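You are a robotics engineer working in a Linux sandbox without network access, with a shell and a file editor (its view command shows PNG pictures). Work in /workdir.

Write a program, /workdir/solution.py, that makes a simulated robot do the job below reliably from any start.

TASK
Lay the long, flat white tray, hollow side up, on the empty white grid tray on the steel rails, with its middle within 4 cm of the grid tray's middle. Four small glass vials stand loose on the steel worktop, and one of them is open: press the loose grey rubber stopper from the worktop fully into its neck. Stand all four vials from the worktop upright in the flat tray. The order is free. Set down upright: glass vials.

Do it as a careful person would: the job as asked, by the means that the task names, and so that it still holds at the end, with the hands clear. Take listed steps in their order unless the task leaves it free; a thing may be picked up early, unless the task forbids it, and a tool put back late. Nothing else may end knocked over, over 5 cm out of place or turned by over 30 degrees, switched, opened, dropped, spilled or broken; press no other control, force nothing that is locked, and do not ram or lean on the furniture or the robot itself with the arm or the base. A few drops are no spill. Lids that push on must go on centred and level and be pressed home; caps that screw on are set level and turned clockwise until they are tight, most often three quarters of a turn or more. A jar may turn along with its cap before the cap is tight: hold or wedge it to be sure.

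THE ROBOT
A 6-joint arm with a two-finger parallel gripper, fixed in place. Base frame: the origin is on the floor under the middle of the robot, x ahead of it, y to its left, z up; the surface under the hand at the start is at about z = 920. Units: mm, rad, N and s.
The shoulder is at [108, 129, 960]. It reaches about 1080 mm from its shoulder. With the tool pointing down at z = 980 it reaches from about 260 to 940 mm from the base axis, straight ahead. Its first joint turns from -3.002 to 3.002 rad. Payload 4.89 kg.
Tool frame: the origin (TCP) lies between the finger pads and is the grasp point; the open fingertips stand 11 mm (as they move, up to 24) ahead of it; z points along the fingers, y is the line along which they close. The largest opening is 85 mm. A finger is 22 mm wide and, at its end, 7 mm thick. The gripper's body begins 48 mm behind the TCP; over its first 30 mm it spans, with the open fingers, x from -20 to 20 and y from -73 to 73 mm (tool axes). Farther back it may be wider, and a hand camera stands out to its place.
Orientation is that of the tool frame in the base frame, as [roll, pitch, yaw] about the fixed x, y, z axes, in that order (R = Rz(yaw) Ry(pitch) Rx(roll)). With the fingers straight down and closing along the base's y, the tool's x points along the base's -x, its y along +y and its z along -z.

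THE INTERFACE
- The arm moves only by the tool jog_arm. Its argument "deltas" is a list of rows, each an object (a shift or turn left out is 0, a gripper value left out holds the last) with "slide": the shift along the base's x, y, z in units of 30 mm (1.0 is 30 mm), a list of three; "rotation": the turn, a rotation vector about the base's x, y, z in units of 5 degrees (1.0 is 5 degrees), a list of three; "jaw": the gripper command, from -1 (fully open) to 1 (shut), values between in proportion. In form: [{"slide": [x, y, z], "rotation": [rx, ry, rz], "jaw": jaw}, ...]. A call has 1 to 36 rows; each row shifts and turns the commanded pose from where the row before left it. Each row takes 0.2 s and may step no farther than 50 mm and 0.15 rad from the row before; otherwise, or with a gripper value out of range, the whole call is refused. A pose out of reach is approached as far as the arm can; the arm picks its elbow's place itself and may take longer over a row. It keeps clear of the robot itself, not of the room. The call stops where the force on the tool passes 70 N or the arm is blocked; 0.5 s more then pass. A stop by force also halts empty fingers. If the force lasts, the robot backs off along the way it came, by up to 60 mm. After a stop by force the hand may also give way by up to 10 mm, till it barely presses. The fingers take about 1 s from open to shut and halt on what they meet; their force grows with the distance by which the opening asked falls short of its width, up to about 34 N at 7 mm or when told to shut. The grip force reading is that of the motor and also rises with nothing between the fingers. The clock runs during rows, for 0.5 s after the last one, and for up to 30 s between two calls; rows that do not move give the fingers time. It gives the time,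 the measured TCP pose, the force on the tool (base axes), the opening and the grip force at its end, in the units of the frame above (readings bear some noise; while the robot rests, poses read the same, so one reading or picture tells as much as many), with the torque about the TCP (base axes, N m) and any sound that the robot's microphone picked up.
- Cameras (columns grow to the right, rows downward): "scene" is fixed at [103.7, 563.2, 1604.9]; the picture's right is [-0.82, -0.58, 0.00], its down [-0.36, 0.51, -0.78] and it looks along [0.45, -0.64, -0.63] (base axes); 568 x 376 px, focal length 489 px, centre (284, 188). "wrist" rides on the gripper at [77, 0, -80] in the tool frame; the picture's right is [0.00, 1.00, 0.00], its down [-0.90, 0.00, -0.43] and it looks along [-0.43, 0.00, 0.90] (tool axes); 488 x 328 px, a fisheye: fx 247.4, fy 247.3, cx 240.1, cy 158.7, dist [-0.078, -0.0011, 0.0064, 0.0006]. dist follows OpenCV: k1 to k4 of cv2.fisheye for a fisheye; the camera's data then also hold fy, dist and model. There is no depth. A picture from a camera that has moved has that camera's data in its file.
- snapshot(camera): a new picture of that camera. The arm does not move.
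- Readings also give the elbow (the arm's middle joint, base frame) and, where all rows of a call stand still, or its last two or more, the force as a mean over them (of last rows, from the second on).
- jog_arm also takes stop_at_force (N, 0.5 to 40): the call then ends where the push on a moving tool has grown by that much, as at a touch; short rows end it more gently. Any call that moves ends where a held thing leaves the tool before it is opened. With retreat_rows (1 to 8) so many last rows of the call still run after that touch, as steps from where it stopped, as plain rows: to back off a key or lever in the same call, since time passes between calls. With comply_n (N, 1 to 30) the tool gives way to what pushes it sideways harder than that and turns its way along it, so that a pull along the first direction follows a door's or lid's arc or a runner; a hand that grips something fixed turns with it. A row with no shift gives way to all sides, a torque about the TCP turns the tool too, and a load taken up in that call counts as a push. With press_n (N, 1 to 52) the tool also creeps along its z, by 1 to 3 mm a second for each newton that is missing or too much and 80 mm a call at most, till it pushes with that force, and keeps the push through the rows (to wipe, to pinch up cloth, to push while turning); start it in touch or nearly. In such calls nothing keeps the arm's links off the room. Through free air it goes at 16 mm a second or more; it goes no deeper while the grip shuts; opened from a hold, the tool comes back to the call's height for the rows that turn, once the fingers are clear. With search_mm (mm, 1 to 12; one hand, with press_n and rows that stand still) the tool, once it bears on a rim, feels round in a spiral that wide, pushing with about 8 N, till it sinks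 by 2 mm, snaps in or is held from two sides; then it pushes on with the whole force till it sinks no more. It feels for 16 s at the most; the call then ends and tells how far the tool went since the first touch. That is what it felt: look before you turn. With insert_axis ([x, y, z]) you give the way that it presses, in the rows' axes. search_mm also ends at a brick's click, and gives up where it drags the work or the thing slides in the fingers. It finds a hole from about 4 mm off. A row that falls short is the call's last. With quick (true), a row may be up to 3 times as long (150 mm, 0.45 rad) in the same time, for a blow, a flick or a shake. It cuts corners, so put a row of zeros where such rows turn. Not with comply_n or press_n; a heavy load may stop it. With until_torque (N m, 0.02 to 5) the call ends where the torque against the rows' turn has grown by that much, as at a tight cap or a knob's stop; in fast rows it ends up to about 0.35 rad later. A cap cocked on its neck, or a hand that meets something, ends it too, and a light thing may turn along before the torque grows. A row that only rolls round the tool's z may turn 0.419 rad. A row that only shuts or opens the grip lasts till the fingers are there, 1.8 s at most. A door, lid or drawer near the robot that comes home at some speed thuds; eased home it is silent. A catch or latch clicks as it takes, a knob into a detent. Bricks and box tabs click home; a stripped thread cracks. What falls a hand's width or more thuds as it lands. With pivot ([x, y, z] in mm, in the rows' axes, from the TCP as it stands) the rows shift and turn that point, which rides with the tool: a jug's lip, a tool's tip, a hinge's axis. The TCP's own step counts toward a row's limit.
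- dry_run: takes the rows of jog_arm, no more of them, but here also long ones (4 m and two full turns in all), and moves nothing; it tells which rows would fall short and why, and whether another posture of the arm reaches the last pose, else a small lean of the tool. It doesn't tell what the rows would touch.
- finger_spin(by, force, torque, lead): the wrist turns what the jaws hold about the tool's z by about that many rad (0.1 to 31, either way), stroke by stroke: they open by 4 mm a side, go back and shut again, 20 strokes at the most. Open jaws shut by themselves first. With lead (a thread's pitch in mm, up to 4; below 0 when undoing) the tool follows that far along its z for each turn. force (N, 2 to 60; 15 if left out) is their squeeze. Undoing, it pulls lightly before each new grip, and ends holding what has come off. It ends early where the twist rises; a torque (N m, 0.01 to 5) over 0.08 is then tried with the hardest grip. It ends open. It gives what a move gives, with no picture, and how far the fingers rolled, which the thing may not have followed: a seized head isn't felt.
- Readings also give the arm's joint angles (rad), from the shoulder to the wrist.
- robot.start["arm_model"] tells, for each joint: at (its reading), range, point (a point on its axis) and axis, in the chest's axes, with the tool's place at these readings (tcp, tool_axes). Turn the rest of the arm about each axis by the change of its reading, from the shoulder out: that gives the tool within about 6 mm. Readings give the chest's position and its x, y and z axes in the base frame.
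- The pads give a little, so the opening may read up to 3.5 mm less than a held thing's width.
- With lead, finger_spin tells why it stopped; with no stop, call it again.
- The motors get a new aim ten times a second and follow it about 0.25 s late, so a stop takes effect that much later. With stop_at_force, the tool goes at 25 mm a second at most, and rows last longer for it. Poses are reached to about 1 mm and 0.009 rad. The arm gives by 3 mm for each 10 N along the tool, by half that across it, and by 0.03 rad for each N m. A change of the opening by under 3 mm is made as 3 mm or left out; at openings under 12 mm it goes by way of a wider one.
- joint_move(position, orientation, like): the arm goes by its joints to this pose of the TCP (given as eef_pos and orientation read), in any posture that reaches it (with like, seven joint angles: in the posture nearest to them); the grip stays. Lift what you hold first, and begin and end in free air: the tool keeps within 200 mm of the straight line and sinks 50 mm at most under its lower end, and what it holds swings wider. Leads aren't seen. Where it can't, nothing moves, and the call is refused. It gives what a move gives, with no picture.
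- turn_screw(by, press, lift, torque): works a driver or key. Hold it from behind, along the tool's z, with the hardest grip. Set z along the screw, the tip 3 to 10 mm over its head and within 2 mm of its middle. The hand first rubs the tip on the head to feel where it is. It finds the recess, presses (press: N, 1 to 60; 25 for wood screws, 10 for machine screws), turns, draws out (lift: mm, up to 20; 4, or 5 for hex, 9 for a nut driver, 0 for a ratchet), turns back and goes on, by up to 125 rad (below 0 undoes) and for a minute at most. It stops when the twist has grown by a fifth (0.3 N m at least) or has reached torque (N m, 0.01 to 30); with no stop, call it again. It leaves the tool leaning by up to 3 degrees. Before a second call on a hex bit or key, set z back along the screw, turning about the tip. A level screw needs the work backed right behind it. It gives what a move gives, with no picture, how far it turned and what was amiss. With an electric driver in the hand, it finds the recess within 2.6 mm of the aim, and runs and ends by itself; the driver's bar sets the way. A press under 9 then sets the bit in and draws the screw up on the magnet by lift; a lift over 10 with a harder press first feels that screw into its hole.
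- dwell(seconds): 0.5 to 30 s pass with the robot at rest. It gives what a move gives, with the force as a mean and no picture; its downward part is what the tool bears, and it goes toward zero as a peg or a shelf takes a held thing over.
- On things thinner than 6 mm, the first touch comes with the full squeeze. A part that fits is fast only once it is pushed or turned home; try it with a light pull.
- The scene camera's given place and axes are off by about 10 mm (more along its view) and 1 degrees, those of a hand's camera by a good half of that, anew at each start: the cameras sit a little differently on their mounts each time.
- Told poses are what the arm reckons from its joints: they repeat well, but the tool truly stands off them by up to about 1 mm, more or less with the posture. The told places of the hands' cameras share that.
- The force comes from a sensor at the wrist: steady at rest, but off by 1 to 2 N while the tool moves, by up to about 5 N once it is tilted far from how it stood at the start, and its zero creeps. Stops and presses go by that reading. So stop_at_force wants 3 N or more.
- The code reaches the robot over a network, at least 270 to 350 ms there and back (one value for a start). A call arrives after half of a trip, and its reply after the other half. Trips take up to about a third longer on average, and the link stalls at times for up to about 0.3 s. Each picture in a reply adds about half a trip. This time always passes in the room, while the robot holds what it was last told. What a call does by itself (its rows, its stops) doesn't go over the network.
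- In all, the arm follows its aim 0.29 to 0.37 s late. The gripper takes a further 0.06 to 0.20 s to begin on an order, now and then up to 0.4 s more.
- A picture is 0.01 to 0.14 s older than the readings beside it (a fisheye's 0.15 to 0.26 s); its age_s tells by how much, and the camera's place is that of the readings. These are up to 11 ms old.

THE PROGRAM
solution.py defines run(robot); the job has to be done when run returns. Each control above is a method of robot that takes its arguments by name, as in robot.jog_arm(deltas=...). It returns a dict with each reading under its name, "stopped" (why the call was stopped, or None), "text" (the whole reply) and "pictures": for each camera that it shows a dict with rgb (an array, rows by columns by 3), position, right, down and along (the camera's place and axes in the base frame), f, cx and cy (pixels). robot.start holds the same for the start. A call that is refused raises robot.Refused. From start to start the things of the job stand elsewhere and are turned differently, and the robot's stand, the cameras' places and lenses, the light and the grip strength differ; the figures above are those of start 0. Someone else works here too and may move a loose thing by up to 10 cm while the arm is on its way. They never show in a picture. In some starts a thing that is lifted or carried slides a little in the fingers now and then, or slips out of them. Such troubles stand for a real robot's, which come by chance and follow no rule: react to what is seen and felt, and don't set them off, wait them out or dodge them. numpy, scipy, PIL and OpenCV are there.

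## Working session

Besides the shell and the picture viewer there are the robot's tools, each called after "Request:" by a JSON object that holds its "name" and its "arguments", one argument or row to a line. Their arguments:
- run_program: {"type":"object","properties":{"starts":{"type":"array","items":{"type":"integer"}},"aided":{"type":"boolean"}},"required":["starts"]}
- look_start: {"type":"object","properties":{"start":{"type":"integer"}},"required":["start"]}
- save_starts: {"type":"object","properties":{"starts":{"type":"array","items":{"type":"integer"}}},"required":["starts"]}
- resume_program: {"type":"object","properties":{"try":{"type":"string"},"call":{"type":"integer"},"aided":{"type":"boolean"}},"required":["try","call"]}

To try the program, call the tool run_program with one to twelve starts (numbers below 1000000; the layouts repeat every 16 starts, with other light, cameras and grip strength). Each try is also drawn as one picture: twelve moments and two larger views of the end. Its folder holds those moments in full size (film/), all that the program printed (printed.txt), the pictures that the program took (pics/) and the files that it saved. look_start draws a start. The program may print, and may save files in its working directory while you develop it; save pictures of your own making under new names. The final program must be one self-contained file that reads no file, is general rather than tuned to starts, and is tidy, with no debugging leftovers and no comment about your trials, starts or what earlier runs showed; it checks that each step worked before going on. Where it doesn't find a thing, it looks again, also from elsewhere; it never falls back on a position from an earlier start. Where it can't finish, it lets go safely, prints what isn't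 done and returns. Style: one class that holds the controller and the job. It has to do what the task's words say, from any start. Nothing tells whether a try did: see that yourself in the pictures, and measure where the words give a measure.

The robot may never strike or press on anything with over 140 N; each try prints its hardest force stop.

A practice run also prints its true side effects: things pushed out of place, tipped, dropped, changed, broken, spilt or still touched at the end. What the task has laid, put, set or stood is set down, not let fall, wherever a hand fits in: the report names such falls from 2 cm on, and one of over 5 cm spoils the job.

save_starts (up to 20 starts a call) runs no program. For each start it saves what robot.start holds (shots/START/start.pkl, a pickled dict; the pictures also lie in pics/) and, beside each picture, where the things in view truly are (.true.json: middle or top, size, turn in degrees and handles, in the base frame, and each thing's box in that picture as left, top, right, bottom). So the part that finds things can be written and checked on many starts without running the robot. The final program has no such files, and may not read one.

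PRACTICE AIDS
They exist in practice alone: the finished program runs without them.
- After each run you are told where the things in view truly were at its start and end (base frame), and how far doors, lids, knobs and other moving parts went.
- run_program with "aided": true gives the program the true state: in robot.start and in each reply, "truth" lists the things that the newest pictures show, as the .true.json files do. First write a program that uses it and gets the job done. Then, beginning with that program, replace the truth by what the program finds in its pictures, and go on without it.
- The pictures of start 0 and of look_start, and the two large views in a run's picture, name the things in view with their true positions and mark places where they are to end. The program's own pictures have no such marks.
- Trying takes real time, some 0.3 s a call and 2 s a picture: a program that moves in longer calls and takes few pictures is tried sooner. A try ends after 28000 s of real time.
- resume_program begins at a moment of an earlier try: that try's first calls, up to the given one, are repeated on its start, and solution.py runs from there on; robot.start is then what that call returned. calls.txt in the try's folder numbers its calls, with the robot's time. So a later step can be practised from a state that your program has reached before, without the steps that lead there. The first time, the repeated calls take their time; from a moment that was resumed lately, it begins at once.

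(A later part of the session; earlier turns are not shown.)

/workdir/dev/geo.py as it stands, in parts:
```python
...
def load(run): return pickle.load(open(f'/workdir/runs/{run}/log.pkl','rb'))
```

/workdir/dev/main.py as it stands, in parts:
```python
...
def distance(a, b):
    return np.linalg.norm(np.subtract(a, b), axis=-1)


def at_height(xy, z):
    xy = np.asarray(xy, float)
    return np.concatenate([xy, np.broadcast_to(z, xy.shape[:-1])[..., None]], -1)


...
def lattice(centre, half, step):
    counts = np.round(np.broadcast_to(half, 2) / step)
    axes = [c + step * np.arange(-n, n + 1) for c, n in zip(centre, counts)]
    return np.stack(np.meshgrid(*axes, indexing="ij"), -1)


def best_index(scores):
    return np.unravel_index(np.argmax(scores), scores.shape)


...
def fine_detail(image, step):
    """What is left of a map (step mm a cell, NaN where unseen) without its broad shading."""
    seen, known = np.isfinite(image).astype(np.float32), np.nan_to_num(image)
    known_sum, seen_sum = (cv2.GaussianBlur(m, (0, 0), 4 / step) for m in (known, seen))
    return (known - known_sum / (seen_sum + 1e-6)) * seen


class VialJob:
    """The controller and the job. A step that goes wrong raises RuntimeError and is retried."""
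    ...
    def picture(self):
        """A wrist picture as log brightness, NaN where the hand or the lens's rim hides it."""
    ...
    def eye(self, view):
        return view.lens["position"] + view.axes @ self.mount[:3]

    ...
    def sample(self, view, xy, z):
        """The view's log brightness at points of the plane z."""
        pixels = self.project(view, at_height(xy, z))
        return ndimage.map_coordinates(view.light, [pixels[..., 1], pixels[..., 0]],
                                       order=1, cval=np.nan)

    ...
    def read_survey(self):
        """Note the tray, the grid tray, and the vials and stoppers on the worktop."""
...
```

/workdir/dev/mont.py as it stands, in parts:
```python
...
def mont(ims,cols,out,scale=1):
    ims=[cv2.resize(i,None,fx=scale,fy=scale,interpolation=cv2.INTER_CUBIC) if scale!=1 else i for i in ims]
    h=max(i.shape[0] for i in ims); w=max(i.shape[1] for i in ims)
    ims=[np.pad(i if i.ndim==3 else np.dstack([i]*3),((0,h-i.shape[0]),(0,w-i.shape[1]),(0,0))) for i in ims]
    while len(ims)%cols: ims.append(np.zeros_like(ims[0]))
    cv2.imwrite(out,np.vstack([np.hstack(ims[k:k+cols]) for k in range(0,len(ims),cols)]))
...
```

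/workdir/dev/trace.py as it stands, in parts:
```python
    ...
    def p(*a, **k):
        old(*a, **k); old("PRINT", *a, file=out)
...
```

```bash
cd /workdir && for s in 17 21 24; do echo "== $s"; grep -n -B14 -m2 "PRINT Trouble" runs/008_start$s/trace.txt | cut -c1-200; done; echo; grep -v "^  #" runs/008_start23/trace.txt | cut -c1-400 | head -40
```

```text
== 17
100-  #81 t152 [419.2, -92.7, 1049.3] att[-30.0, 0.0, 0.0] F[-0.6, 0.3, -0.7] M[-0.06, -0.07, -0.01] w85.1 g0.0   
101-  #82 t157 [450.8, -304.9, 1099.9] att[63.0, -0.0, -0.0] F[-0.2, 0.9, 0.0] M[-0.17, -0.01, 0.0] w85.1 g0.0   
102-  #83 picture
103-  #84 t161 [449.4, -304.6, 1100.1] att[-27.0, 0.0, 0.0] F[-0.1, 0.4, 0.2] M[-0.09, 0.0, 0.0] w85.1 g0.0   
104-  #85 picture
105-find_tray -> {xy=[449.0, -304.0] heading=-0.46 score=0.35 floor=920.00}
106-  #86 t165 [449.4, -304.6, 1100.1] att[-27.0, 0.0, 0.0] F[-0.1, 0.4, -0.2] M[-0.09, 0.0, 0.0] w44.0 g0.1   
107-  #87 t167 [465.0, -271.6, 1029.4] att[-26.0, 0.0, 0.0] F[-0.2, 0.2, 0.2] M[-0.04, -0.02, 0.0] w44.0 g0.0   
108-  #88 t169 [465.1, -272.1, 979.1] att[-27.0, 0.0, 0.0] F[0.2, 0.3, 0.2] M[-0.07, 0.03, 0.01] w44.0 g0.1   
109-  #89 t172 [465.2, -272.3, 946.6] att[-27.0, 0.0, -0.0] F[-0.2, 0.6, 1.3] M[-0.09, -0.02, 0.02] w44.0 g0.0 {'stop_at_force': 4.0} stopped in row 13: the force on the tool changed by as much as was
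110-  #90 t174 [465.1, -272.0, 946.5] att[-26.0, -0.0, -0.0] F[-0.6, 0.0, 0.6] M[-0.07, -0.05, 0.02] w44.0 g0.8 {'stop_at_force': 4.0} stopped in row 3: the force on the tool changed by as much as was
111-  #91 t175 [465.1, -272.0, 950.6] att[-27.0, -0.0, -0.0] F[-0.5, 0.2, -0.3] M[-0.05, -0.06, 0.0] w44.0 g0.2   
112-  #92 t177 [465.5, -271.7, 954.2] att[-27.0, 0.0, -0.0] F[-0.9, 3.1, 7.5] M[-0.12, 0.0, -0.06] w13.7 g5.9   
113-  #93 t179 [465.4, -271.5, 954.3] att[-27.0, 0.0, -0.0] F[-0.2, 0.3, -0.3] M[-0.05, -0.01, 0.0] w37.5 g0.1   
114:PRINT Trouble: the fingers missed the flat tray.
== 21
57-  #47 t96 [520.4, 151.0, 1060.0] att[30.0, 0.0, -0.0] F[0.1, 0.1, -0.2] M[0.0, 0.03, 0.0] w31.9 g0.0   
58-  #48 t98 [518.9, 150.5, 965.9] att[30.0, -0.0, 0.0] F[-0.2, -0.4, 0.5] M[0.06, -0.04, 0.02] w31.9 g0.1   
59-  #49 t100 [519.8, 150.3, 966.1] att[30.0, 0.0, -0.0] F[0.2, -0.2, 0.3] M[0.03, 0.01, 0.01] w31.9 g0.1   
60-  #50 t101 [519.2, 151.5, 965.9] att[30.0, -0.0, 0.0] F[0.1, -0.4, 0.5] M[0.07, 0.01, 0.01] w31.9 g0.0   
61-  #51 t103 [520.3, 150.1, 966.0] att[30.0, -0.0, 0.0] F[0.0, -0.3, 0.6] M[0.05, 0.0, 0.0] w31.9 g0.1   
62-  #52 t106 [519.1, 151.2, 943.3] att[30.0, 0.0, -0.0] F[0.2, -0.5, 1.0] M[0.09, -0.02, 0.01] w31.9 g0.0 {'stop_at_force': 4.0} stopped in row 12: the force on the tool changed by as much as was ask
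63-  #53 t108 [519.1, 151.2, 943.3] att[30.0, 0.0, -0.0] F[0.0, -0.3, 0.9] M[0.08, -0.04, 0.01] w31.9 g0.1 {'stop_at_force': 4.0} stopped in row 4: the force on the tool changed by as much as was aske
64-MOUNT [-0.09, -2.62, 4.02] [0.37, -0.0, 0.06] rms 0.21 table 919.8
65-  #54 t109 [519.5, 151.2, 948.9] att[30.0, -0.0, 0.0] F[-0.2, -0.3, -0.3] M[0.04, -0.04, -0.02] w31.9 g0.1   
66-  #55 t110 [519.2, 150.4, 948.7] att[30.0, 0.0, -0.0] F[0.3, 0.0, -0.3] M[-0.02, 0.05, -0.01] w31.9 g0.2   
67-  #56 t112 [520.3, 150.9, 948.8] att[30.0, 0.0, 0.0] F[-0.1, 0.1, 0.1] M[-0.01, -0.03, 0.0] w31.9 g0.0   
68-  #57 t113 [520.2, 150.9, 948.9] att[30.0, 0.0, 0.0] F[0.0, 0.0, 0.0] M[0.0, -0.01, 0.01] w31.9 g0.1   
69-  #58 t115 [518.9, 151.3, 948.9] att[30.0, -0.0, -0.0] F[-0.2, -0.3, 0.0] M[0.03, -0.03, -0.01] w9.9 g0.8  stopped in row 1: the held thing left the tool; the commanded pose is now the measured one
70-  #59 t116 [518.9, 151.2, 948.9] att[30.0, -0.0, -0.0] F[-0.3, -0.3, 0.2] M[0.04, -0.04, -0.01] w33.2 g0.0   
71:PRINT Trouble: the fingers missed the stopper.
--
183-  #153 t305 [515.8, 154.3, 1060.2] att[30.0, -0.0, 0.0] F[0.1, -0.1, -0.2] M[0.04, 0.01, 0.0] w84.7 g0.1   
184-  #154 picture
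185-inspect -> {xy=[514.6, 154.25] floor=919.80 score=0.69 yaw=0.52}
186-  #155 t308 [515.8, 154.4, 1060.2] att[30.0, -0.0, 0.0] F[0.0, -0.2, -0.3] M[0.06, 0.01, -0.01] w31.9 g0.0   
187-  #156 t310 [514.2, 154.8, 965.1] att[30.0, -0.0, 0.0] F[-0.1, -0.2, -0.4] M[0.04, -0.02, 0.02] w31.9 g0.1   
188-  #157 t312 [515.0, 153.6, 966.5] att[30.0, 0.0, -0.0] F[-0.3, -0.1, 0.0] M[0.01, -0.05, 0.0] w31.9 g0.1   
189-  #158 t313 [514.0, 155.0, 965.3] att[30.0, -0.0, 0.0] F[-0.6, -0.5, -0.1] M[0.07, -0.1, 0.01] w31.9 g0.0   
190-  #159 t315 [515.1, 153.6, 965.2] att[30.0, -0.0, 0.0] F[-0.2, -0.3, -0.3] M[0.04, -0.04, 0.01] w31.9 g0.0   
191-  #160 t318 [514.3, 154.2, 943.1] att[30.0, 0.0, 0.0] F[0.5, -0.4, 0.9] M[0.03, 0.01, 0.02] w31.9 g0.5 {'stop_at_force': 4.0} stopped in row 11: the force on the tool changed by as much as was ask
192-  #161 t319 [514.2, 154.2, 943.1] att[30.0, 0.0, 0.0] F[0.3, -0.7, 0.8] M[0.1, -0.03, 0.02] w31.9 g0.5 {'stop_at_force': 4.0} stopped in row 4: the force on the tool changed by as much as was aske
193-MOUNT [-0.09, -2.7, 4.2] [0.37, -0.0, 0.06] rms 0.21 table 919.6
194-  #162 t321 [514.3, 154.4, 948.8] att[30.0, 0.0, -0.0] F[-0.2, -0.2, -0.4] M[0.04, -0.03, -0.02] w31.9 g0.1   
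195-  #163 t324 [514.4, 154.8, 950.4] att[30.0, 0.0, -0.0] F[-0.4, -0.5, -0.4] M[0.08, -0.04, 0.01] w13.2 g0.0  stopped in row 1: the held thing left the tool; the commanded pose is now the measured o
196-  #164 t326 [514.3, 154.9, 950.8] att[30.0, 0.0, -0.0] F[0.0, -0.3, -0.2] M[0.05, 0.0, -0.01] w33.7 g0.0   
197:PRINT Trouble: the fingers missed the stopper.
== 24
111-  #92 t179 [711.1, -435.5, 1060.4] att[-29.0, -0.0, 0.0] F[0.4, 0.5, -0.7] M[-0.09, 0.06, 0.01] w17.6 g24.1   
112-  #93 picture
113-  #94 t183 [650.0, -402.1, 1022.2] att[-60.0, -0.0, 0.0] F[0.5, 0.8, 0.4] M[-0.12, 0.08, 0.03] w17.6 g24.2   
114-  #95 picture
115-stopper_lead -> -0.20
116-  #96 t185 [649.3, -403.3, 1002.4] att[-60.0, -0.0, 0.0] F[0.7, 0.5, 0.4] M[-0.07, 0.11, 0.02] w17.6 g24.1   
117-  #97 t186 [649.4, -403.2, 1002.5] att[-60.0, -0.0, 0.0] F[0.7, 0.3, 0.2] M[-0.04, 0.1, 0.02] w17.6 g24.3   
118-  #98 t188 [650.5, -403.8, 1002.7] att[-60.0, 0.0, -0.0] F[0.8, 1.1, 0.2] M[-0.15, 0.12, 0.01] w17.6 g24.0   
119-  #99 t189 [649.6, -403.9, 1002.6] att[-60.0, 0.0, -0.0] F[0.4, 0.0, 0.0] M[0.01, 0.05, 0.01] w17.6 g24.9   
120-  #100 t191 [649.3, -403.1, 1000.5] att[-60.0, 0.0, -0.0] F[0.3, 0.3, 0.7] M[-0.03, 0.03, 0.01] w17.6 g24.7 {'stop_at_force': 4.0} stopped in row 5: the force on the tool changed by as much as was
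121-  #101 t193 [649.3, -403.6, 1000.6] att[-60.0, 0.0, -0.0] F[0.8, 0.7, 1.2] M[-0.06, 0.15, 0.01] w17.6 g24.8 {'stop_at_force': 4.0} stopped in row 4: the force on the tool changed by as much as was
122-  #102 t195 [649.4, -403.8, 1050.3] att[-60.0, 0.0, 0.0] F[0.7, 0.2, -0.7] M[0.0, 0.1, 0.01] w17.6 g24.2   
123-  #103 t198 [710.8, -435.1, 1060.3] att[-29.0, -0.0, 0.0] F[0.4, 1.2, 0.1] M[-0.17, 0.05, 0.0] w17.6 g24.4   
124-  #104 picture
125:PRINT Trouble: the stopper didn't enter the neck.

find_grid -> None
find_tray -> None
SURVEY vials [{xy=[650.15, -484.85] floor=920.00 score=0.53 shade=0.05} {xy=[630.6, 123.95] floor=920.00 score=0.51 shade=0.02} {xy=[524.9, -496.0] floor=920.00 score=0.44 shade=0.06}] stoppers [] tray None grid None
PRINT Trouble: the loose stopper wasn't found.
recover -> None
find_grid -> None
find_tray -> None
SURVEY vials [{xy=[526.75, -493.2] floor=920.00 score=0.54 shade=0.07} {xy=[650.55, -481.35] floor=920.00 score=0.44 shade=0.08} {xy=[631.45, 127.5] floor=920.00 score=0.40 shade=0.00}] stoppers [] tray None grid None
PRINT Trouble: the loose stopper wasn't found.
recover -> None
find_grid -> None
find_tray -> None
SURVEY vials [{xy=[649.5, -486.5] floor=920.00 score=0.60 shade=0.03} {xy=[630.45, 122.2] floor=920.00 score=0.44 shade=0.03} {xy=[534.1, -494.15] floor=920.00 score=0.40 shade=0.13}] stoppers [] tray None grid None
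PRINT Trouble: the loose stopper wasn't found.
recover -> None
find_grid -> None
find_tray -> None
SURVEY vials [{xy=[650.4, -485.0] floor=920.00 score=0.55 shade=0.04} {xy=[630.75, 124.1] floor=920.00 score=0.50 shade=0.03} {xy=[525.0, -495.85] floor=920.00 score=0.44 shade=0.08}] stoppers [] tray None grid None
PRINT Trouble: the loose stopper wasn't found.
recover -> None
find_grid -> None
find_tray -> None
SURVEY vials [{xy=[526.75, -493.2] floor=920.00 score=0.52 shade=0.03} {xy=[651.0, -481.9] floor=920.00 score=0.44 shade=0.08} {xy=[631.45, 127.5] floor=920.00 score=0.39 shade=-0.00}] stoppers [{xy=[543.85, -505.5] floor=920.00 score=0.63}] tray None grid None
PRINT Trouble: the stopper isn't where it was seen.
recover -> None
find_grid -> None
find_tray -> None
SURVEY vials [{xy=[649.35, -486.8] floor=920.00 score=0.57 shade=0.04} {xy=[630.45, 121.9] floor=920.00 score=0.44 shade=0.04} {xy=[534.3, -494.45] floor=920.00 score=0.39 shade=0.12}] stoppers [] tray None grid None
PRINT Trouble: the flat tray wasn't found.
recover -> None
find_grid -> None
find_tray -> None
SURVEY vials [{xy=[650.4, -484.55] floor=920.00 score=0.52 shade=0.04} {xy=[630.6, 123.95] floor=920.00 score=0.49 shade=0.02} {xy=[524.45, -496.15] floor=920.00 score=0.46 shade=0.07}] stoppers [] tray None grid None
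PRINT Trouble: the flat tray wasn't found.
recover -> None
find_grid -> None
find_tray -> None
SURVEY vials [{xy=[526.3, -493.35] floor=920.00 score=0.51 shade=0.06} {xy=[631.45, 127.5] floor=920.00 score=0.40 shade=0.00}] stoppers [{xy=[543.6, -505.6] floor=920.00 score=0.62}] tray None grid None
PRINT Trouble: the flat tray wasn't found.
recover -> None
```

View /workdir/runs/008_start23/film.png

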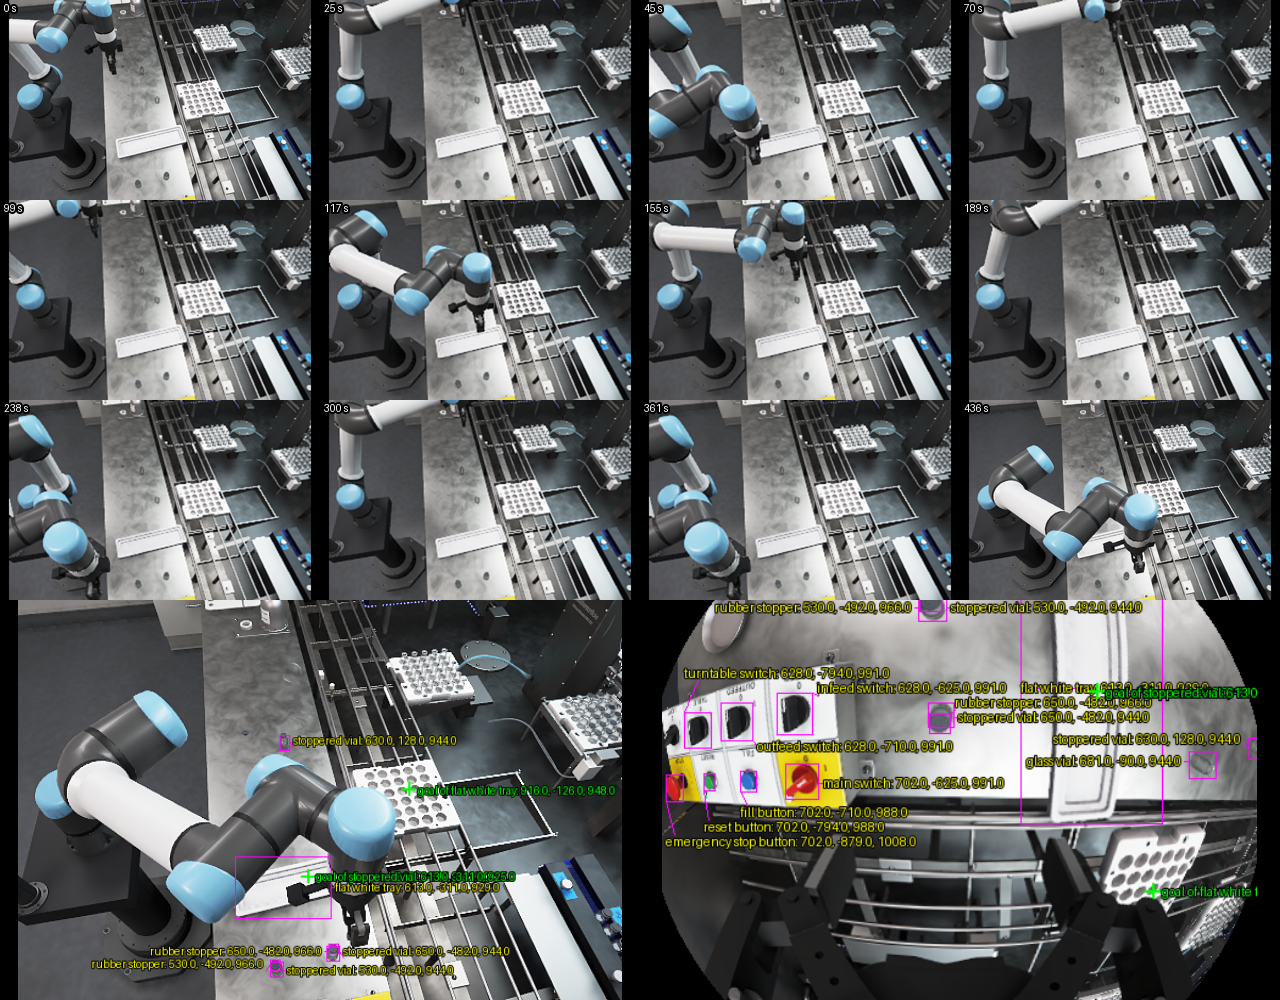

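```bash
cd /workdir && grep -v "^  #" runs/008_start24/trace.txt | cut -c1-520 | head -24; echo; grep -n "the held thing\|^inspect" runs/008_start21/trace.txt | cut -c1-170 | head -30; ls runs/008_start21/pics | head -5; ls runs/008_start21/pics | wc -l; grep -h MOUNT runs/008*/trace.txt runs/007*/trace.txt| awk '!s[$5 $6 $7]++'
```

```text
find_grid -> {xy=[918.0, -78.0] heading=0.00 score=0.14}
find_tray -> None
SURVEY vials [{xy=[625.55, 208.35] floor=920.00 score=0.68 shade=0.20} {xy=[523.65, -411.2] floor=920.00 score=0.63 shade=0.08} {xy=[645.85, -399.65] floor=920.00 score=0.58 shade=0.08} {xy=[601.0, 301.35] floor=920.00 score=0.52 shade=0.02} {xy=[717.05, -596.95] floor=920.00 score=0.40 shade=0.15}] stoppers [{xy=[516.75, 252.55] floor=920.00 score=0.70}] tray None grid {xy=[918.0, -78.0] heading=0.00 score=0.14}
MOUNT [0.57, 1.2, 7.82] [0.06, -0.04, -0.63] rms 0.11 table 920.0
find_grid -> {xy=[916.0, -76.0] heading=0.00 score=0.19}
find_tray -> {xy=[588.0, -39.0] heading=-0.03 score=0.20 floor=920.00}
SURVEY vials [{xy=[629.7, 209.15] floor=920.00 score=0.84 shade=0.25} {xy=[528.65, -410.75] floor=920.00 score=0.80 shade=0.23} {xy=[649.0, -400.7] floor=920.00 score=0.71 shade=0.12} {xy=[605.0, 300.85] floor=920.00 score=0.62 shade=-0.12} {xy=[721.05, -593.7] floor=920.00 score=0.43 shade=0.26}] stoppers [{xy=[519.7, 250.3] floor=920.00 score=0.88}] tray {xy=[588.0, -39.0] heading=-0.03 score=0.20 floor=920.00} grid {xy=[916.0, -76.0] heading=0.00 score=0.19}
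inspect -> {xy=[605.0, 301.15] floor=920.00 score=0.62 shade=-0.12 yaw=0.87}
next_vial -> {xy=[605.0, 301.15] floor=920.00 score=0.62 shade=0.11 yaw=0.87}
inspect -> {xy=[520.0, 250.05] floor=920.00 score=0.88 yaw=0.87}
MOUNT [0.57, 1.37, 7.47] [0.06, -0.04, -0.63] rms 0.11 table 920.4
grip -> None
pick_stopper -> None
inspect -> {xy=[649.15, -401.55] floor=920.00 score=0.71 shade=0.12 yaw=-1.05}
next_vial -> {xy=[649.15, -401.55] floor=920.00 score=0.71 shade=0.19 yaw=-1.05}
stopper_lead -> 0.40
stopper_lead -> 0.50
stopper_lead -> -0.30
stopper_lead -> -0.40
stopper_lead -> -0.20
PRINT Trouble: the stopper didn't enter the neck.
recover -> None
find_grid -> {xy=[916.0, -76.0] heading=0.00 score=0.21}
find_tray -> {xy=[588.0, -39.0] heading=-0.03 score=0.21 floor=920.40}

52:inspect -> {xy=[722.15, 433.55] floor=920.00 score=0.47 shade=-0.56 yaw=1.05}
56:inspect -> {xy=[519.6, 150.75] floor=920.00 score=0.90 yaw=0.52}
69:  #58 t115 [518.9, 151.3, 948.9] att[30.0, -0.0, -0.0] F[-0.2, -0.3, 0.0] M[0.03, -0.03, -0.01] w9.9 g0.8  stopped in row 1: the held thing left the tool; the commande
105:inspect -> {xy=[530.0, -310.95] floor=919.80 score=0.83 shade=0.33 yaw=-1.05}
108:inspect -> {xy=[630.15, 309.55] floor=919.80 score=0.88 shade=0.44 yaw=0.87}
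111:inspect -> {xy=[649.75, -300.85] floor=919.80 score=0.83 shade=0.40 yaw=-0.87}
142:inspect -> {xy=[630.0, 309.7] floor=919.80 score=0.80 shade=0.47 yaw=0.87}
145:inspect -> {xy=[530.0, -311.3] floor=919.80 score=0.89 shade=0.61 yaw=-1.05}
148:inspect -> {xy=[649.85, -301.1] floor=919.80 score=0.76 shade=0.52 yaw=-0.87}
181:inspect -> {xy=[722.6, 433.9] floor=919.80 score=0.50 shade=-0.54 yaw=1.05}
185:inspect -> {xy=[514.6, 154.25] floor=919.80 score=0.69 yaw=0.52}
195:  #163 t324 [514.4, 154.8, 950.4] att[30.0, 0.0, -0.0] F[-0.4, -0.5, -0.4] M[0.08, -0.04, 0.01] w13.2 g0.0  stopped in row 1: the held thing left the tool; the comman
233:inspect -> {xy=[722.25, 433.6] floor=919.60 score=0.60 shade=-0.39 yaw=1.05}
237:inspect -> {xy=[514.3, 153.7] floor=919.60 score=0.67 yaw=0.52}
288:inspect -> {xy=[722.4, 433.85] floor=920.00 score=0.38 shade=-0.48 yaw=1.05}
292:inspect -> {xy=[514.65, 153.35] floor=920.00 score=0.71 yaw=0.52}
340:inspect -> {xy=[722.15, 433.55] floor=919.70 score=0.48 shade=-0.58 yaw=1.05}
344:inspect -> {xy=[513.5, 154.8] floor=919.70 score=0.65 yaw=0.52}
432:inspect -> {xy=[649.6, -301.0] floor=919.80 score=0.81 shade=0.41 yaw=-0.87}
459:inspect -> {xy=[529.85, -311.15] floor=919.80 score=0.82 shade=0.40 yaw=-1.05}
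488:inspect -> {xy=[630.0, 309.7] floor=919.80 score=0.86 shade=0.42 yaw=0.87}
546:inspect -> {xy=[722.2, 434.05] floor=919.80 score=0.39 shade=-0.54 yaw=1.05}
578:inspect -> {xy=[721.85, 433.55] floor=919.80 score=0.50 shade=-0.60 yaw=1.05}
620:inspect -> {xy=[722.3, 433.8] floor=919.80 score=0.59 shade=-0.42 yaw=1.05}
678:inspect -> {xy=[722.3, 433.95] floor=919.80 score=0.48 shade=-0.55 yaw=1.05}
720:inspect -> {xy=[722.4, 433.7] floor=919.80 score=0.58 shade=-0.38 yaw=1.05}
778:inspect -> {xy=[722.15, 433.75] floor=919.80 score=0.50 shade=-0.63 yaw=1.05}
820:inspect -> {xy=[722.15, 433.75] floor=919.80 score=0.57 shade=-0.37 yaw=1.05}
878:inspect -> {xy=[722.3, 433.7] floor=919.80 score=0.47 shade=-0.58 yaw=1.05}
920:inspect -> {xy=[722.15, 433.6] floor=919.80 score=0.60 shade=-0.37 yaw=1.05}
000_scene.json
000_scene.png
000_wrist.json
000_wrist.png
002_wrist.json
766
MOUNT [-3.07, -0.28, 1.79] [0.24, 0.51, 0.04] rms 0.11 table 920.0
MOUNT [-5.9, -0.75, -10.84] [-0.4, 0.22, 0.27] rms 0.13 table 920.0
MOUNT [-0.85, 0.5, 6.24] [0.1, 0.54, 0.16] rms 0.13 table 920.0
MOUNT [-0.85, 0.67, 5.88] [0.09, 0.54, 0.16] rms 0.13 table 920.4
MOUNT [-0.09, -2.53, 3.84] [0.37, -0.0, 0.06] rms 0.21 table 920.0
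MOUNT [-3.23, 6.83, -0.29] [-0.74, 0.26, -0.16] rms 0.15 table 920.0
MOUNT [0.57, 1.2, 7.82] [0.06, -0.04, -0.63] rms 0.11 table 920.0
MOUNT [-1.16, -0.54, -1.43] [-0.02, 0.24, 0.28] rms 0.11 table 920.0
MOUNT [0.97, 0.42, -3.32] [0.59, -0.09, 0.04] rms 0.14 table 920.0
MOUNT [-1.15, 3.67, -4.08] [0.19, -0.22, -0.29] rms 0.12 table 920.0
```

```bash
cd /workdir && cat dev/mont.py; cat runs/008_start23/pics/002_wrist.json 2>/dev/null || ls runs/008_start23/pics | head; sed -n 1,12p runs/008_start21/calls.txt | cut -c1-250
```

```text
import sys,pickle,cv2,numpy as np
def mont(ims,cols,out,scale=1):
    ims=[cv2.resize(i,None,fx=scale,fy=scale,interpolation=cv2.INTER_CUBIC) if scale!=1 else i for i in ims]
    h=max(i.shape[0] for i in ims); w=max(i.shape[1] for i in ims)
    ims=[np.pad(i if i.ndim==3 else np.dstack([i]*3),((0,h-i.shape[0]),(0,w-i.shape[1]),(0,0))) for i in ims]
    while len(ims)%cols: ims.append(np.zeros_like(ims[0]))
    cv2.imwrite(out,np.vstack([np.hstack(ims[k:k+cols]) for k in range(0,len(ims),cols)]))
if __name__=='__main__':
    L=pickle.load(open(sys.argv[1],'rb'))
    mont([np.ascontiguousarray(l['pic']['rgb'][:,:,::-1]) for l in L],3,'/tmp/m.png')
{"position": [373.9, -470.1, 1235.0], "right": [0.0012, 1.0, -0.001], "down": [0.9019, -0.0006, 0.4319], "along": [0.4319, -0.0014, -0.9019], "f": 247.4, "cx": 240.1, "cy": 158.7, "fy": 247.3, "dist": [-0.078, -0.0011, 0.0064, 0.0006], "model": "fisheye", "age_s": 0.227}1 2.9 s jog_arm
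2 3.3 s snapshot
3 6.1 s jog_arm
4 6.5 s snapshot
5 9.3 s jog_arm
6 9.7 s snapshot
7 12.5 s jog_arm
8 12.9 s snapshot
9 15.7 s jog_arm
10 16.1 s snapshot
11 19.0 s jog_arm
12 19.3 s snapshot
```

```bash
cd /workdir && python3 -c "
import sys; sys.path.insert(0,'dev')
from mont import mont
import cv2,glob
fs=sorted(glob.glob('runs/008_start21/pics/*_wrist.png'))
print([f[-13:-10] for f in fs[:80]])
ims=[cv2.imread('runs/008_start21/pics/%s_wrist.png'%n) for n in ('046','154')]
ims=[i[130:230,190:290] for i in ims]
mont(ims,2,'/tmp/m.png',5)
fs=sorted(glob.glob('runs/008_start23/pics/*_wrist.png'))[1:13]
mont([cv2.imread(f) for f in fs],3,'/tmp/m2.png')
"
```

```text
['000', '002', '005', '007', '010', '012', '015', '017', '020', '022', '025', '027', '030', '033', '035', '038', '040', '044', '047', '050', '054', '057', '059', '083', '085', '087', '090', '092', '094', '097', '099', '101', '104', '106', '108', '111', '113', '116', '119', '121', '124', '126', '128', '131', '133', '135', '137', '140', '142', '144', '147', '149', '151', '155', '157', '159', '161', '163', '166', '168', '170', '172', '174', '177', '179', '181', '184', '186', '203', '205', '207', '209', '212', '214', '216', '218', '220', '222', '225', '227'][ WARN:0@0.009] global loadsave.cpp:275 findDecoder imread_('runs/008_start21/pics/046_wrist.png'): can't open/read file: check file path/integrity
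[ WARN:0@0.009] global loadsave.cpp:275 findDecoder imread_('runs/008_start21/pics/154_wrist.png'): can't open/read file: check file path/integrity
Traceback (most recent call last):
  File "<string>", line 8, in <module>
    ims=[i[130:230,190:290] for i in ims]
         ~^^^^^^^^^^^^^^^^^
TypeError: 'NoneType' object is not subscriptable
```

View /tmp/m.png

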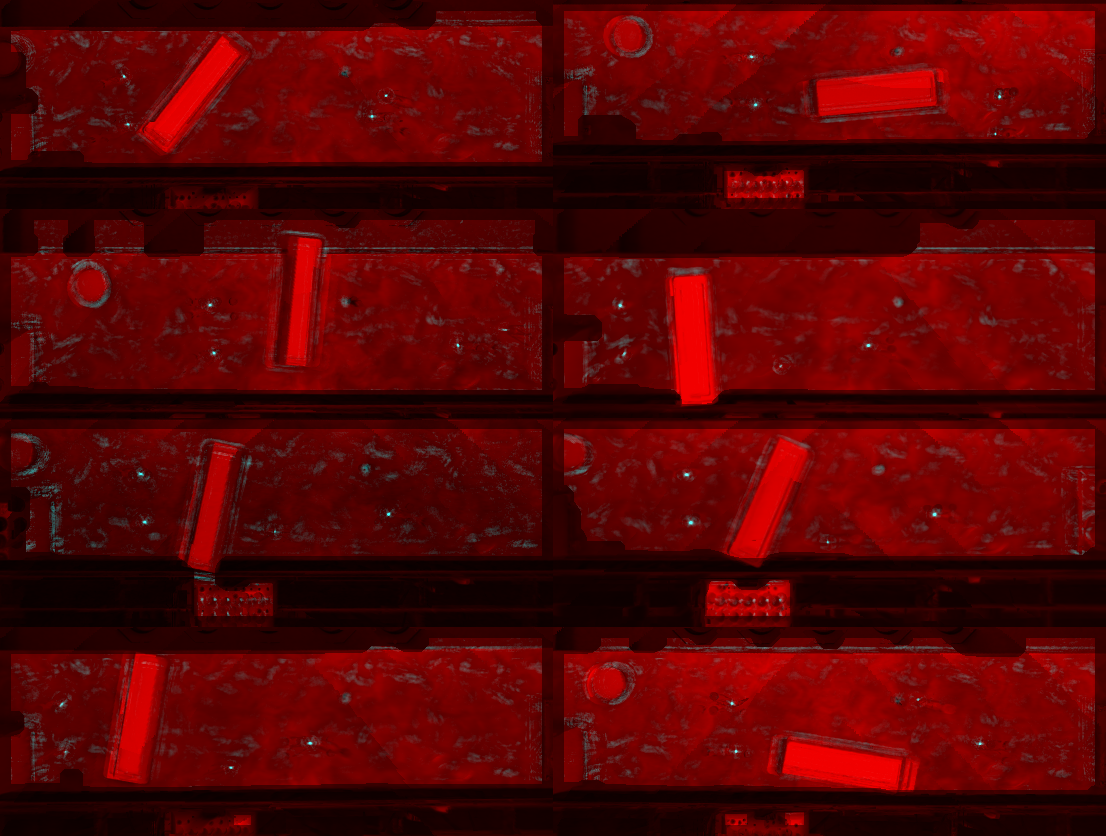

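View /tmp/m2.png

```text
The path /tmp/m2.png does not exist. Please provide a valid path.
```

```bash
cd /workdir && cat > dev/pics.py <<'E'
import glob,json,cv2,numpy as np,re
def pics(run):
    """list of (call number, lens dict) for the snapshots of a run"""
    fs=sorted(glob.glob(f'{run}/pics/*_wrist.png'),key=lambda f:int(re.findall(r'(\d+)_wrist',f)[0]))[1:]
    calls=[int(l.split()[0]) for l in open(f'{run}/calls.txt') if 'snapshot' in l]
    out={}
    for c,f in zip(calls,fs):
        l=json.load(open(f[:-3]+'json')); l['rgb']=cv2.imread(f)[:,:,::-1].copy(); l['file']=f
        for k in ('position','right','down','along'): l[k]=np.array(l[k])
        out[c]=l
    assert len(calls)==len(fs),(len(calls),len(fs))
    return out
E
python3 -c "
import sys; sys.path.insert(0,'dev')
from mont import mont
from pics import pics
import cv2,glob
P=pics('runs/008_start21')
ims=[P[n]['rgb'][:,:,::-1][110:210,190:290] for n in (46,154)]
mont(ims,2,'/tmp/m.png',5)
P=pics('runs/008_start23')
mont([P[k]['rgb'][:,:,::-1] for k in sorted(P)[:12]],3,'/tmp/m2.png')
"
```

```text
(no output)
```

View /tmp/m.png

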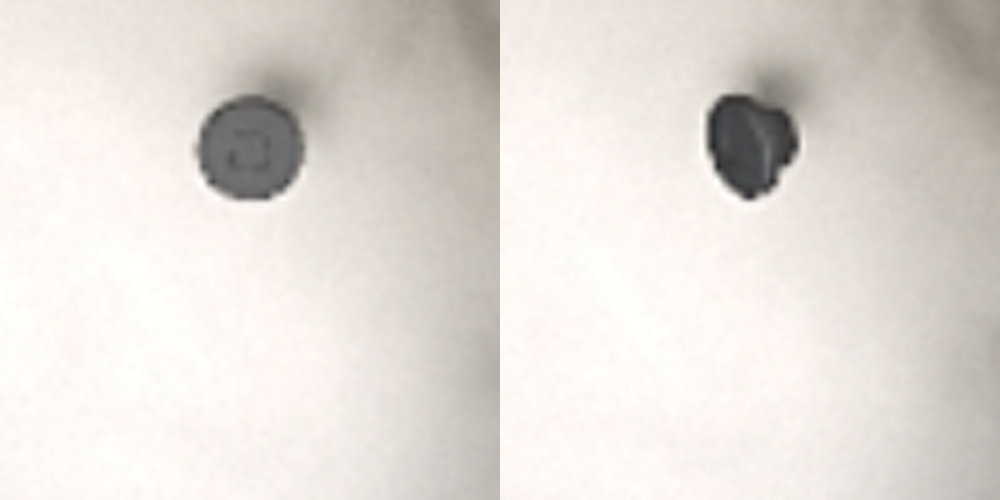

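View /tmp/m2.png

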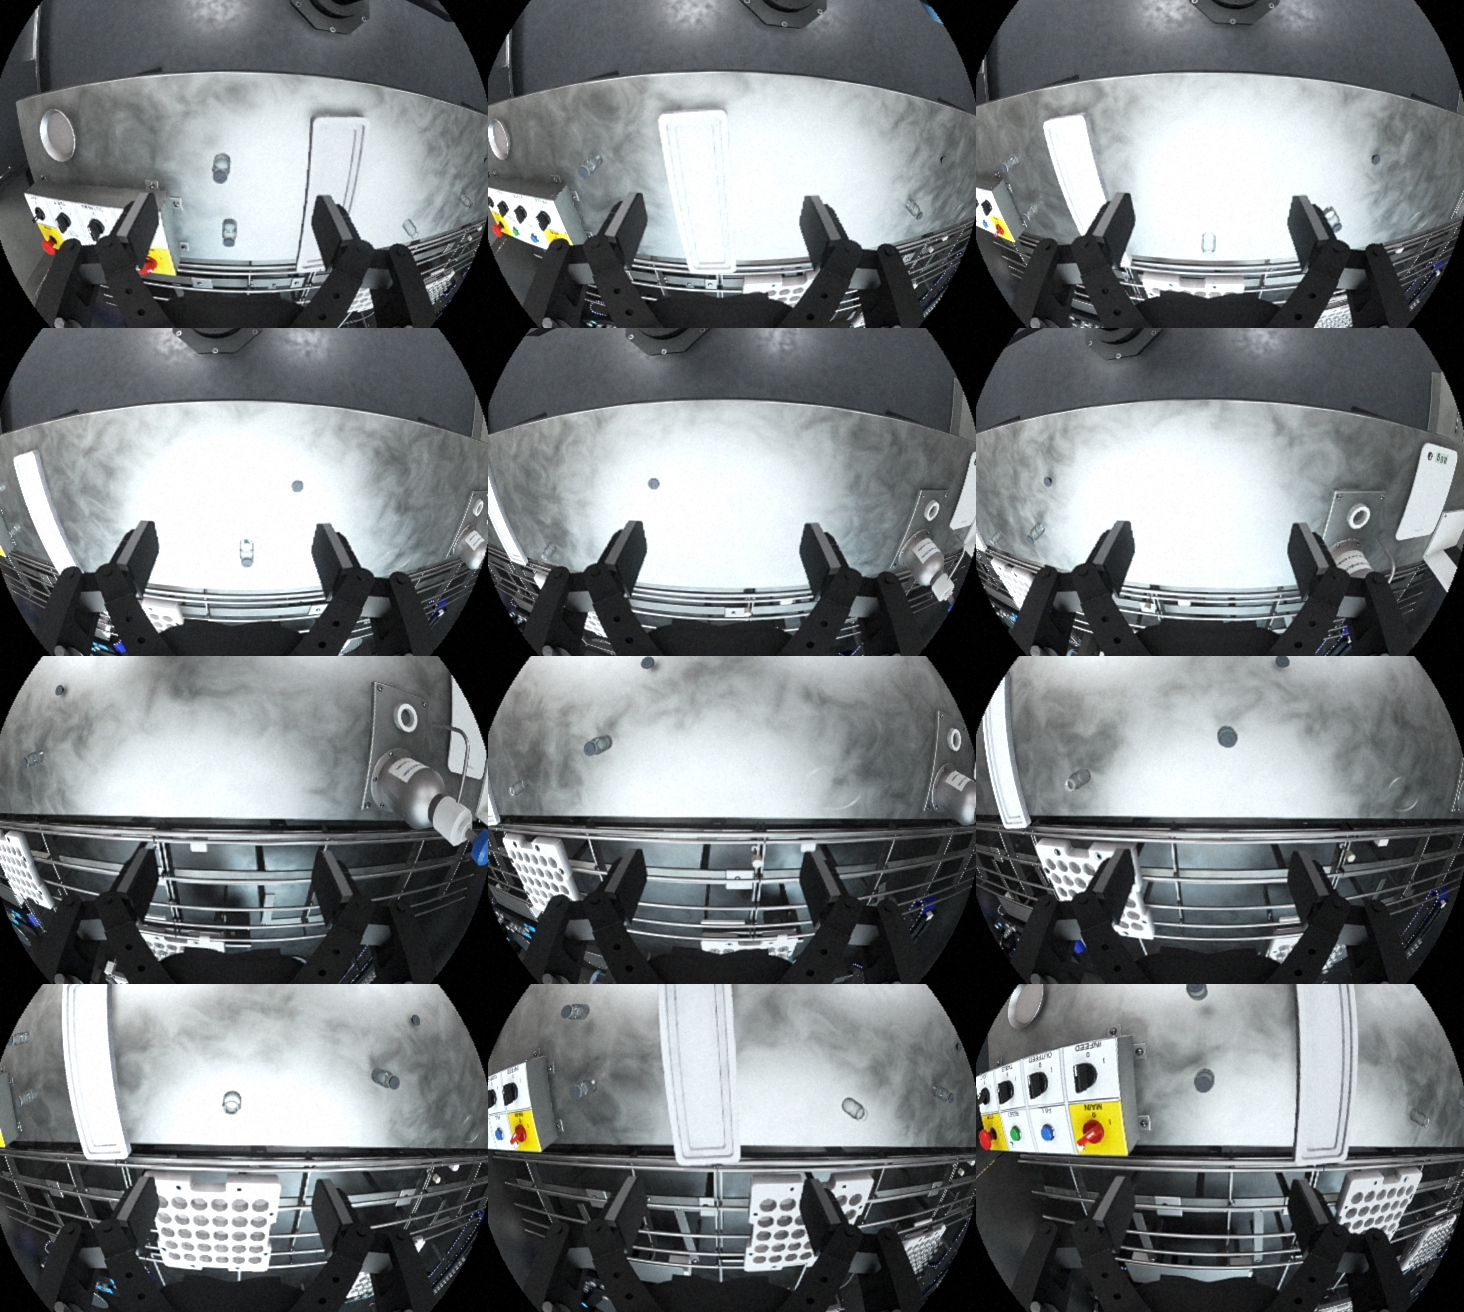

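```bash
cd /workdir && cat > dev/off.py <<'E'
"""offline access to a run's pictures through the real program's methods"""
import sys,re,importlib,numpy as np
sys.path.insert(0,'/workdir/dev')
from types import SimpleNamespace as NS
from pics import pics
import main
def view_of(job,lens,width=85.,held=None):
    job.robot=NS(snapshot=lambda camera:{'pictures':{'wrist':lens}})
    job.reading={'gripper_width':width}; job.held=held
    return main.VialJob.picture(job)
def newjob(cls=None):
    return (cls or main.VialJob)(NS(start={'gripper_width':85.}))
def load(run,n=None,cls=None):
    job=newjob(cls); P=pics(run); ks=sorted(P)[:n]
    return job,{k:view_of(job,P[k]) for k in ks}
def mount_of(run):
    for l in open(run+'/trace.txt'):
        if l.startswith('MOUNT'):
            a=[eval(x) for x in re.findall(r'\[[^\]]*\]',l)]
            return np.r_[a[0],np.radians(a[1])]
E
cat > dev/reg.py <<'E'
from off import *
from main import *
import time,glob,itertools
def ties(job,views,step=2.0,size=20,slack=10):
    spots=lattice((540,40),(260,680),step)
    maps=[job.sample(v,spots,job.table) for v in views]
    det=[np.float32(np.tanh(fine_detail(m,step)/0.04)) for m in maps]
    whole=[ndimage.minimum_filter(np.isfinite(m)&(distance(spots,job.eye(v)[:2])<1.1*(job.eye(v)[2]-job.table)),2*size+1,mode='constant') for m,v in zip(maps,views)]
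    out=[]
    m=size+slack
    for a,b in itertools.combinations(range(len(views)),2):
        both=whole[a]&whole[b]
        for r in range(m,both.shape[0]-m,size):
            for c in range(m,both.shape[1]-m,size):
                if not both[r,c]: continue
                s=cv2.matchTemplate(det[b][r-m:r+m+1,c-m:c+m+1],det[a][r-size:r+size+1,c-size:c+size+1],cv2.TM_CCOEFF_NORMED)
                i,j=best_index(s)
                if s[i,j]<0.4 or min(i,j)==0 or max(i,j)==2*slack: continue
                d=[(s[i-1,j]-s[i+1,j])/(2*(s[i-1,j]+s[i+1,j]-2*s[i,j])),(s[i,j-1]-s[i,j+1])/(2*(s[i,j-1]+s[i,j+1]-2*s[i,j]))]
                out.append((a,b,spots[r,c],spots[r,c]+step*(np.array([i,j])-slack+d),s[i,j]))
    return out
def fit(job,views,T):
    A=np.array([t[0] for t in T]);B=np.array([t[1] for t in T])
    R0=Rotation.from_rotvec(job.mount[3:]).as_matrix()
    axes=np.array([v.axes for v in views]); pos=np.array([v.lens['position'] for v in views])
    def rays(I,P):
        e=pos[I]+axes[I]@job.mount[:3]
        return np.einsum('ni,nij->nj',at_height(P,job.table)-e,axes[I]@R0)
    ra,rb=rays(A,np.array([t[2] for t in T])),rays(B,np.array([t[3] for t in T]))
    def hit(I,r,m):
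        e=pos[I]+axes[I]@m[:3]; d=np.einsum('nij,nj->ni',axes[I]@Rotation.from_rotvec(m[3:]).as_matrix(),r)
        return e[:,:2]+d[:,:2]*((job.table-e[:,2])/d[:,2])[:,None]
    def err(m): return np.concatenate([(hit(A,ra,m)-hit(B,rb,m)).ravel(),m[:3]*0.05,m[3:]*30])
    m=job.mount
    for fs in (3,1,0.4):
        m=least_squares(err,m,loss='cauchy',f_scale=fs,x_scale=[1,1,1,4e-3,4e-3,4e-3]).x
    job.mount=m
    e=np.hypot(*err(m)[:-6].reshape(-1,2).T)
    return np.median(e),(e<1).sum(),len(e)
def show(m): return np.round(np.r_[m[:3],np.degrees(m[3:])],2)
if __name__=='__main__':
  for run in sorted(glob.glob('runs/00[78]_*')):
    job,V=load(run,19); views=list(V.values())
    print(run,show(mount_of(run)) if mount_of(run) is not None else None)
    for n in (12,19):
        job.mount=np.zeros(6)
        for it in range(2):
            t=time.time();T=ties(job,views[:n]); r=fit(job,views[:n],T)
        print('   ',n,show(job.mount),np.round(r,2),round(time.time()-t,1))
E
cd /workdir && python3 dev/reg.py
```

```text
runs/007_start0 [ 0.97  0.42 -3.32  0.59 -0.09  0.04]
    12 [ 0.95 -0.   -2.61  0.54 -0.32  0.08] [  0.99 272.   544.  ] 0.4
    19 [ 1.71  0.31 -2.44  0.64 -0.3   0.1 ] [6.50e-01 5.43e+02 9.51e+02] 0.7
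runs/007_start3 [-1.15  3.67 -4.08  0.19 -0.22 -0.29]
    12 [ 0.75 15.48  1.13  0.1  -0.46 -0.3 ] [  0.89 279.   526.  ] 0.4
    19 [-0.22  3.59 -4.49  0.16 -0.44 -0.31] [   1.75  457.   1067.  ] 0.7
runs/008_start17 [-3.07 -0.28  1.79  0.24  0.51  0.04]
    12 [ 0.49 -2.44  1.07 -0.06  0.16  0.18] [  0.72 245.   462.  ] 0.4
    19 [-1.91 -0.65  1.92  0.19  0.16  0.18] [7.10e-01 5.12e+02 8.99e+02] 0.7
runs/008_start18 [ -5.9   -0.75 -10.84  -0.4    0.22   0.27]
    12 [-0.8   3.25 -8.22 -0.53  0.15  0.23] [  1.03 284.   571.  ] 0.4
    19 [ -5.77  -1.19 -10.29  -0.43   0.17   0.24] [   1.5  548.  1244. ] 0.7
runs/008_start20 [-0.85  0.5   6.24  0.1   0.54  0.16]
    12 [ 0.56 -6.18  4.14 -0.37  0.37  0.17] [  0.93 225.   440.  ] 0.4
    19 [-0.19 -0.43  6.82 -0.06  0.38  0.18] [  1.88 342.   829.  ] 0.6
runs/008_start21 [-0.09 -2.53  3.84  0.37 -0.    0.06]
    12 [  0.35 -17.78  -1.44   0.45  -0.25   0.04] [  0.5 239.  373. ] 0.4
    19 [ 0.86 -3.16  5.63  0.37 -0.2   0.05] [  1.06 323.   660.  ] 0.6
runs/008_start22 [-3.23  6.83 -0.29 -0.74  0.26 -0.16]
    12 [17.06 -7.8  -6.19 -0.64  0.16 -0.12] [  1.12 207.   429.  ] 0.4
    19 [-2.94  6.26  0.54 -0.83  0.18 -0.09] [  1.64 389.   895.  ] 0.8
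runs/008_start23 None
    12 [  0.55   0.63 -13.56   0.16   0.31  -0.82] [  0.66 245.   410.  ] 0.4
    19 [  6.89   6.84 -10.94   0.32   0.31  -0.82] [6.50e-01 9.47e+02 1.53e+03] 1.0
runs/008_start24 [ 0.57  1.2   7.82  0.06 -0.04 -0.63]
    12 [ -3.17 -21.72  -2.43  -0.06  -0.32  -0.61] [  0.74 186.   336.  ] 0.4
    19 [ 1.35  0.37  8.11 -0.12 -0.26 -0.61] [  0.85 364.   670.  ] 0.6
runs/008_start25 [-1.16 -0.54 -1.43 -0.02  0.24  0.28]
    12 [-0.72 -0.59 -1.49 -0.37  0.06  0.24] [  1.22 218.   466.  ] 0.4
    19 [-0.44 -0.75 -1.61 -0.07  0.09  0.23] [8.00e-01 4.91e+02 9.15e+02] 0.7
```

```bash
cd /workdir && cat > dev/reg2.py <<'E'
from off import *
from main import *
import time,glob,itertools,copy
from scipy.optimize import minimize
from multiprocessing import Pool
def register(self,step=4.0):
    spots = lattice((540, 0), (140, 480), step)
    near=[distance(spots,self.eye(v)[:2])<330 for v in self.views]
    def discord(guess):
        self.mount = np.r_[0, 0, guess * (1, 2e-3, 2e-3, 2e-3)]
        details = np.tanh([fine_detail(self.sample(view, spots, self.table), step) / 0.04 for view in self.views])*near
        return ((details ** 2).sum(0) - details.sum(0) ** 2).mean()
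    guess = min((np.array([z, 0, 0, roll]) for z in range(-20, 21, 5) for roll in (-6,0,6)), key=discord)
    r=minimize(discord, guess, method="Nelder-Mead", options=dict(initial_simplex=guess+np.vstack([np.zeros(4),4*np.eye(4)]),xatol=0.4,fatol=1,maxfev=150))
    return discord(r.x),r.nfev
def show(m): return np.round(np.r_[m[:3],np.degrees(m[3:])],2)
def one(run):
    cv2.setNumThreads(1)
    job,V=load(run,12); job.views=list(V.values()); m=mount_of(run)
    t=time.time(); r=register(job); s=f"{run} {show(m) if m is not None else None}\n    {show(job.mount)} {np.round(r,2)} {time.time()-t:.1f}s"
    job.read_survey()
    return s+f"\n    vials {[round(v.score,2) for v in job.vials]} st {[round(v.score,2) for v in job.stoppers]} tray {job.tray and round(job.tray.score,2)} grid {job.grid and round(job.grid.score,2)}"
if __name__=='__main__':
    with Pool(4) as p:
        for s in p.map(one,sorted(glob.glob('runs/00[78]_*'))): print(s)
E
nproc; OMP_NUM_THREADS=1 python3 dev/reg2.py
```

```text
2
runs/007_start0 [ 0.97  0.42 -3.32  0.59 -0.09  0.04]
    [ 0.    0.   14.69  0.61 -0.06  0.05] [-0.45 52.  ] 2.6s
    vials [np.float64(0.46), np.float64(0.42)] st [] tray None grid None
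runs/007_start3 [-1.15  3.67 -4.08  0.19 -0.22 -0.29]
    [ 0.    0.   -5.91  0.09 -0.29 -0.18] [-0.35 60.  ] 2.8s
    vials [np.float64(0.85), np.float64(0.82), np.float64(0.8), np.float64(0.68)] st [np.float64(0.86)] tray 0.1899999976158142 grid 0.20999999344348907
runs/008_start17 [-3.07 -0.28  1.79  0.24  0.51  0.04]
    [ 0.    0.   -0.13  0.09 -0.    0.12] [-0.88 41.  ] 1.9s
    vials [np.float64(0.89), np.float64(0.74), np.float64(0.64), np.float64(0.63)] st [np.float64(0.86)] tray 0.1899999976158142 grid 0.23999999463558197
runs/008_start18 [ -5.9   -0.75 -10.84  -0.4    0.22   0.27]
    [  0.     0.   -18.06   0.07   0.51   0.13] [-1.49 76.  ] 3.0s
    vials [np.float64(0.69), np.float64(0.68), np.float64(0.67), np.float64(0.66)] st [np.float64(0.77)] tray 0.10999999940395355 grid 0.18000000715255737
runs/008_start20 [-0.85  0.5   6.24  0.1   0.54  0.16]
    [0.   0.   2.78 0.06 0.56 0.26] [-1.01 56.  ] 2.4s
    vials [np.float64(0.78), np.float64(0.77), np.float64(0.72), np.float64(0.65), np.float64(0.39)] st [np.float64(0.83)] tray 0.15000000596046448 grid 0.20999999344348907
runs/008_start21 [-0.09 -2.53  3.84  0.37 -0.    0.06]
    [ 0.    0.    7.28  0.07 -0.1   0.1 ] [-0.52 46.  ] 2.2s
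    vials [np.float64(0.85), np.float64(0.83), np.float64(0.79), np.float64(0.46)] st [np.float64(0.9)] tray 0.14000000059604645 grid 0.20999999344348907
runs/008_start22 [-3.23  6.83 -0.29 -0.74  0.26 -0.16]
    [ 0.    0.   -1.75 -0.29  0.59  0.05] [-0.45 56.  ] 2.5s
    vials [np.float64(0.85), np.float64(0.85), np.float64(0.71), np.float64(0.4)] st [np.float64(0.85)] tray 0.1899999976158142 grid 0.12999999523162842
runs/008_start23 None
    [ 0.    0.    3.86  0.06  0.49 -0.87] [-0.44 58.  ] 2.7s
    vials [np.float64(0.5), np.float64(0.46), np.float64(0.45)] st [] tray 0.10999999940395355 grid None
runs/008_start24 [ 0.57  1.2   7.82  0.06 -0.04 -0.63]
    [ 0.    0.    8.03 -0.66 -1.56 -1.04] [ -0.6 150. ] 3.7s
    vials [np.float64(0.82), np.float64(0.79), np.float64(0.7), np.float64(0.56), np.float64(0.41)] st [np.float64(0.86)] tray 0.12999999523162842 grid 0.11999999731779099
runs/008_start25 [-1.16 -0.54 -1.43 -0.02  0.24  0.28]
    [ 0.    0.   -7.88  0.24 -0.41  0.39] [-1. 64.] 1.5s
    vials [np.float64(0.66), np.float64(0.65), np.float64(0.62), np.float64(0.57), np.float64(0.44), np.float64(0.4)] st [np.float64(0.76)] tray None grid 0.11999999731779099
```

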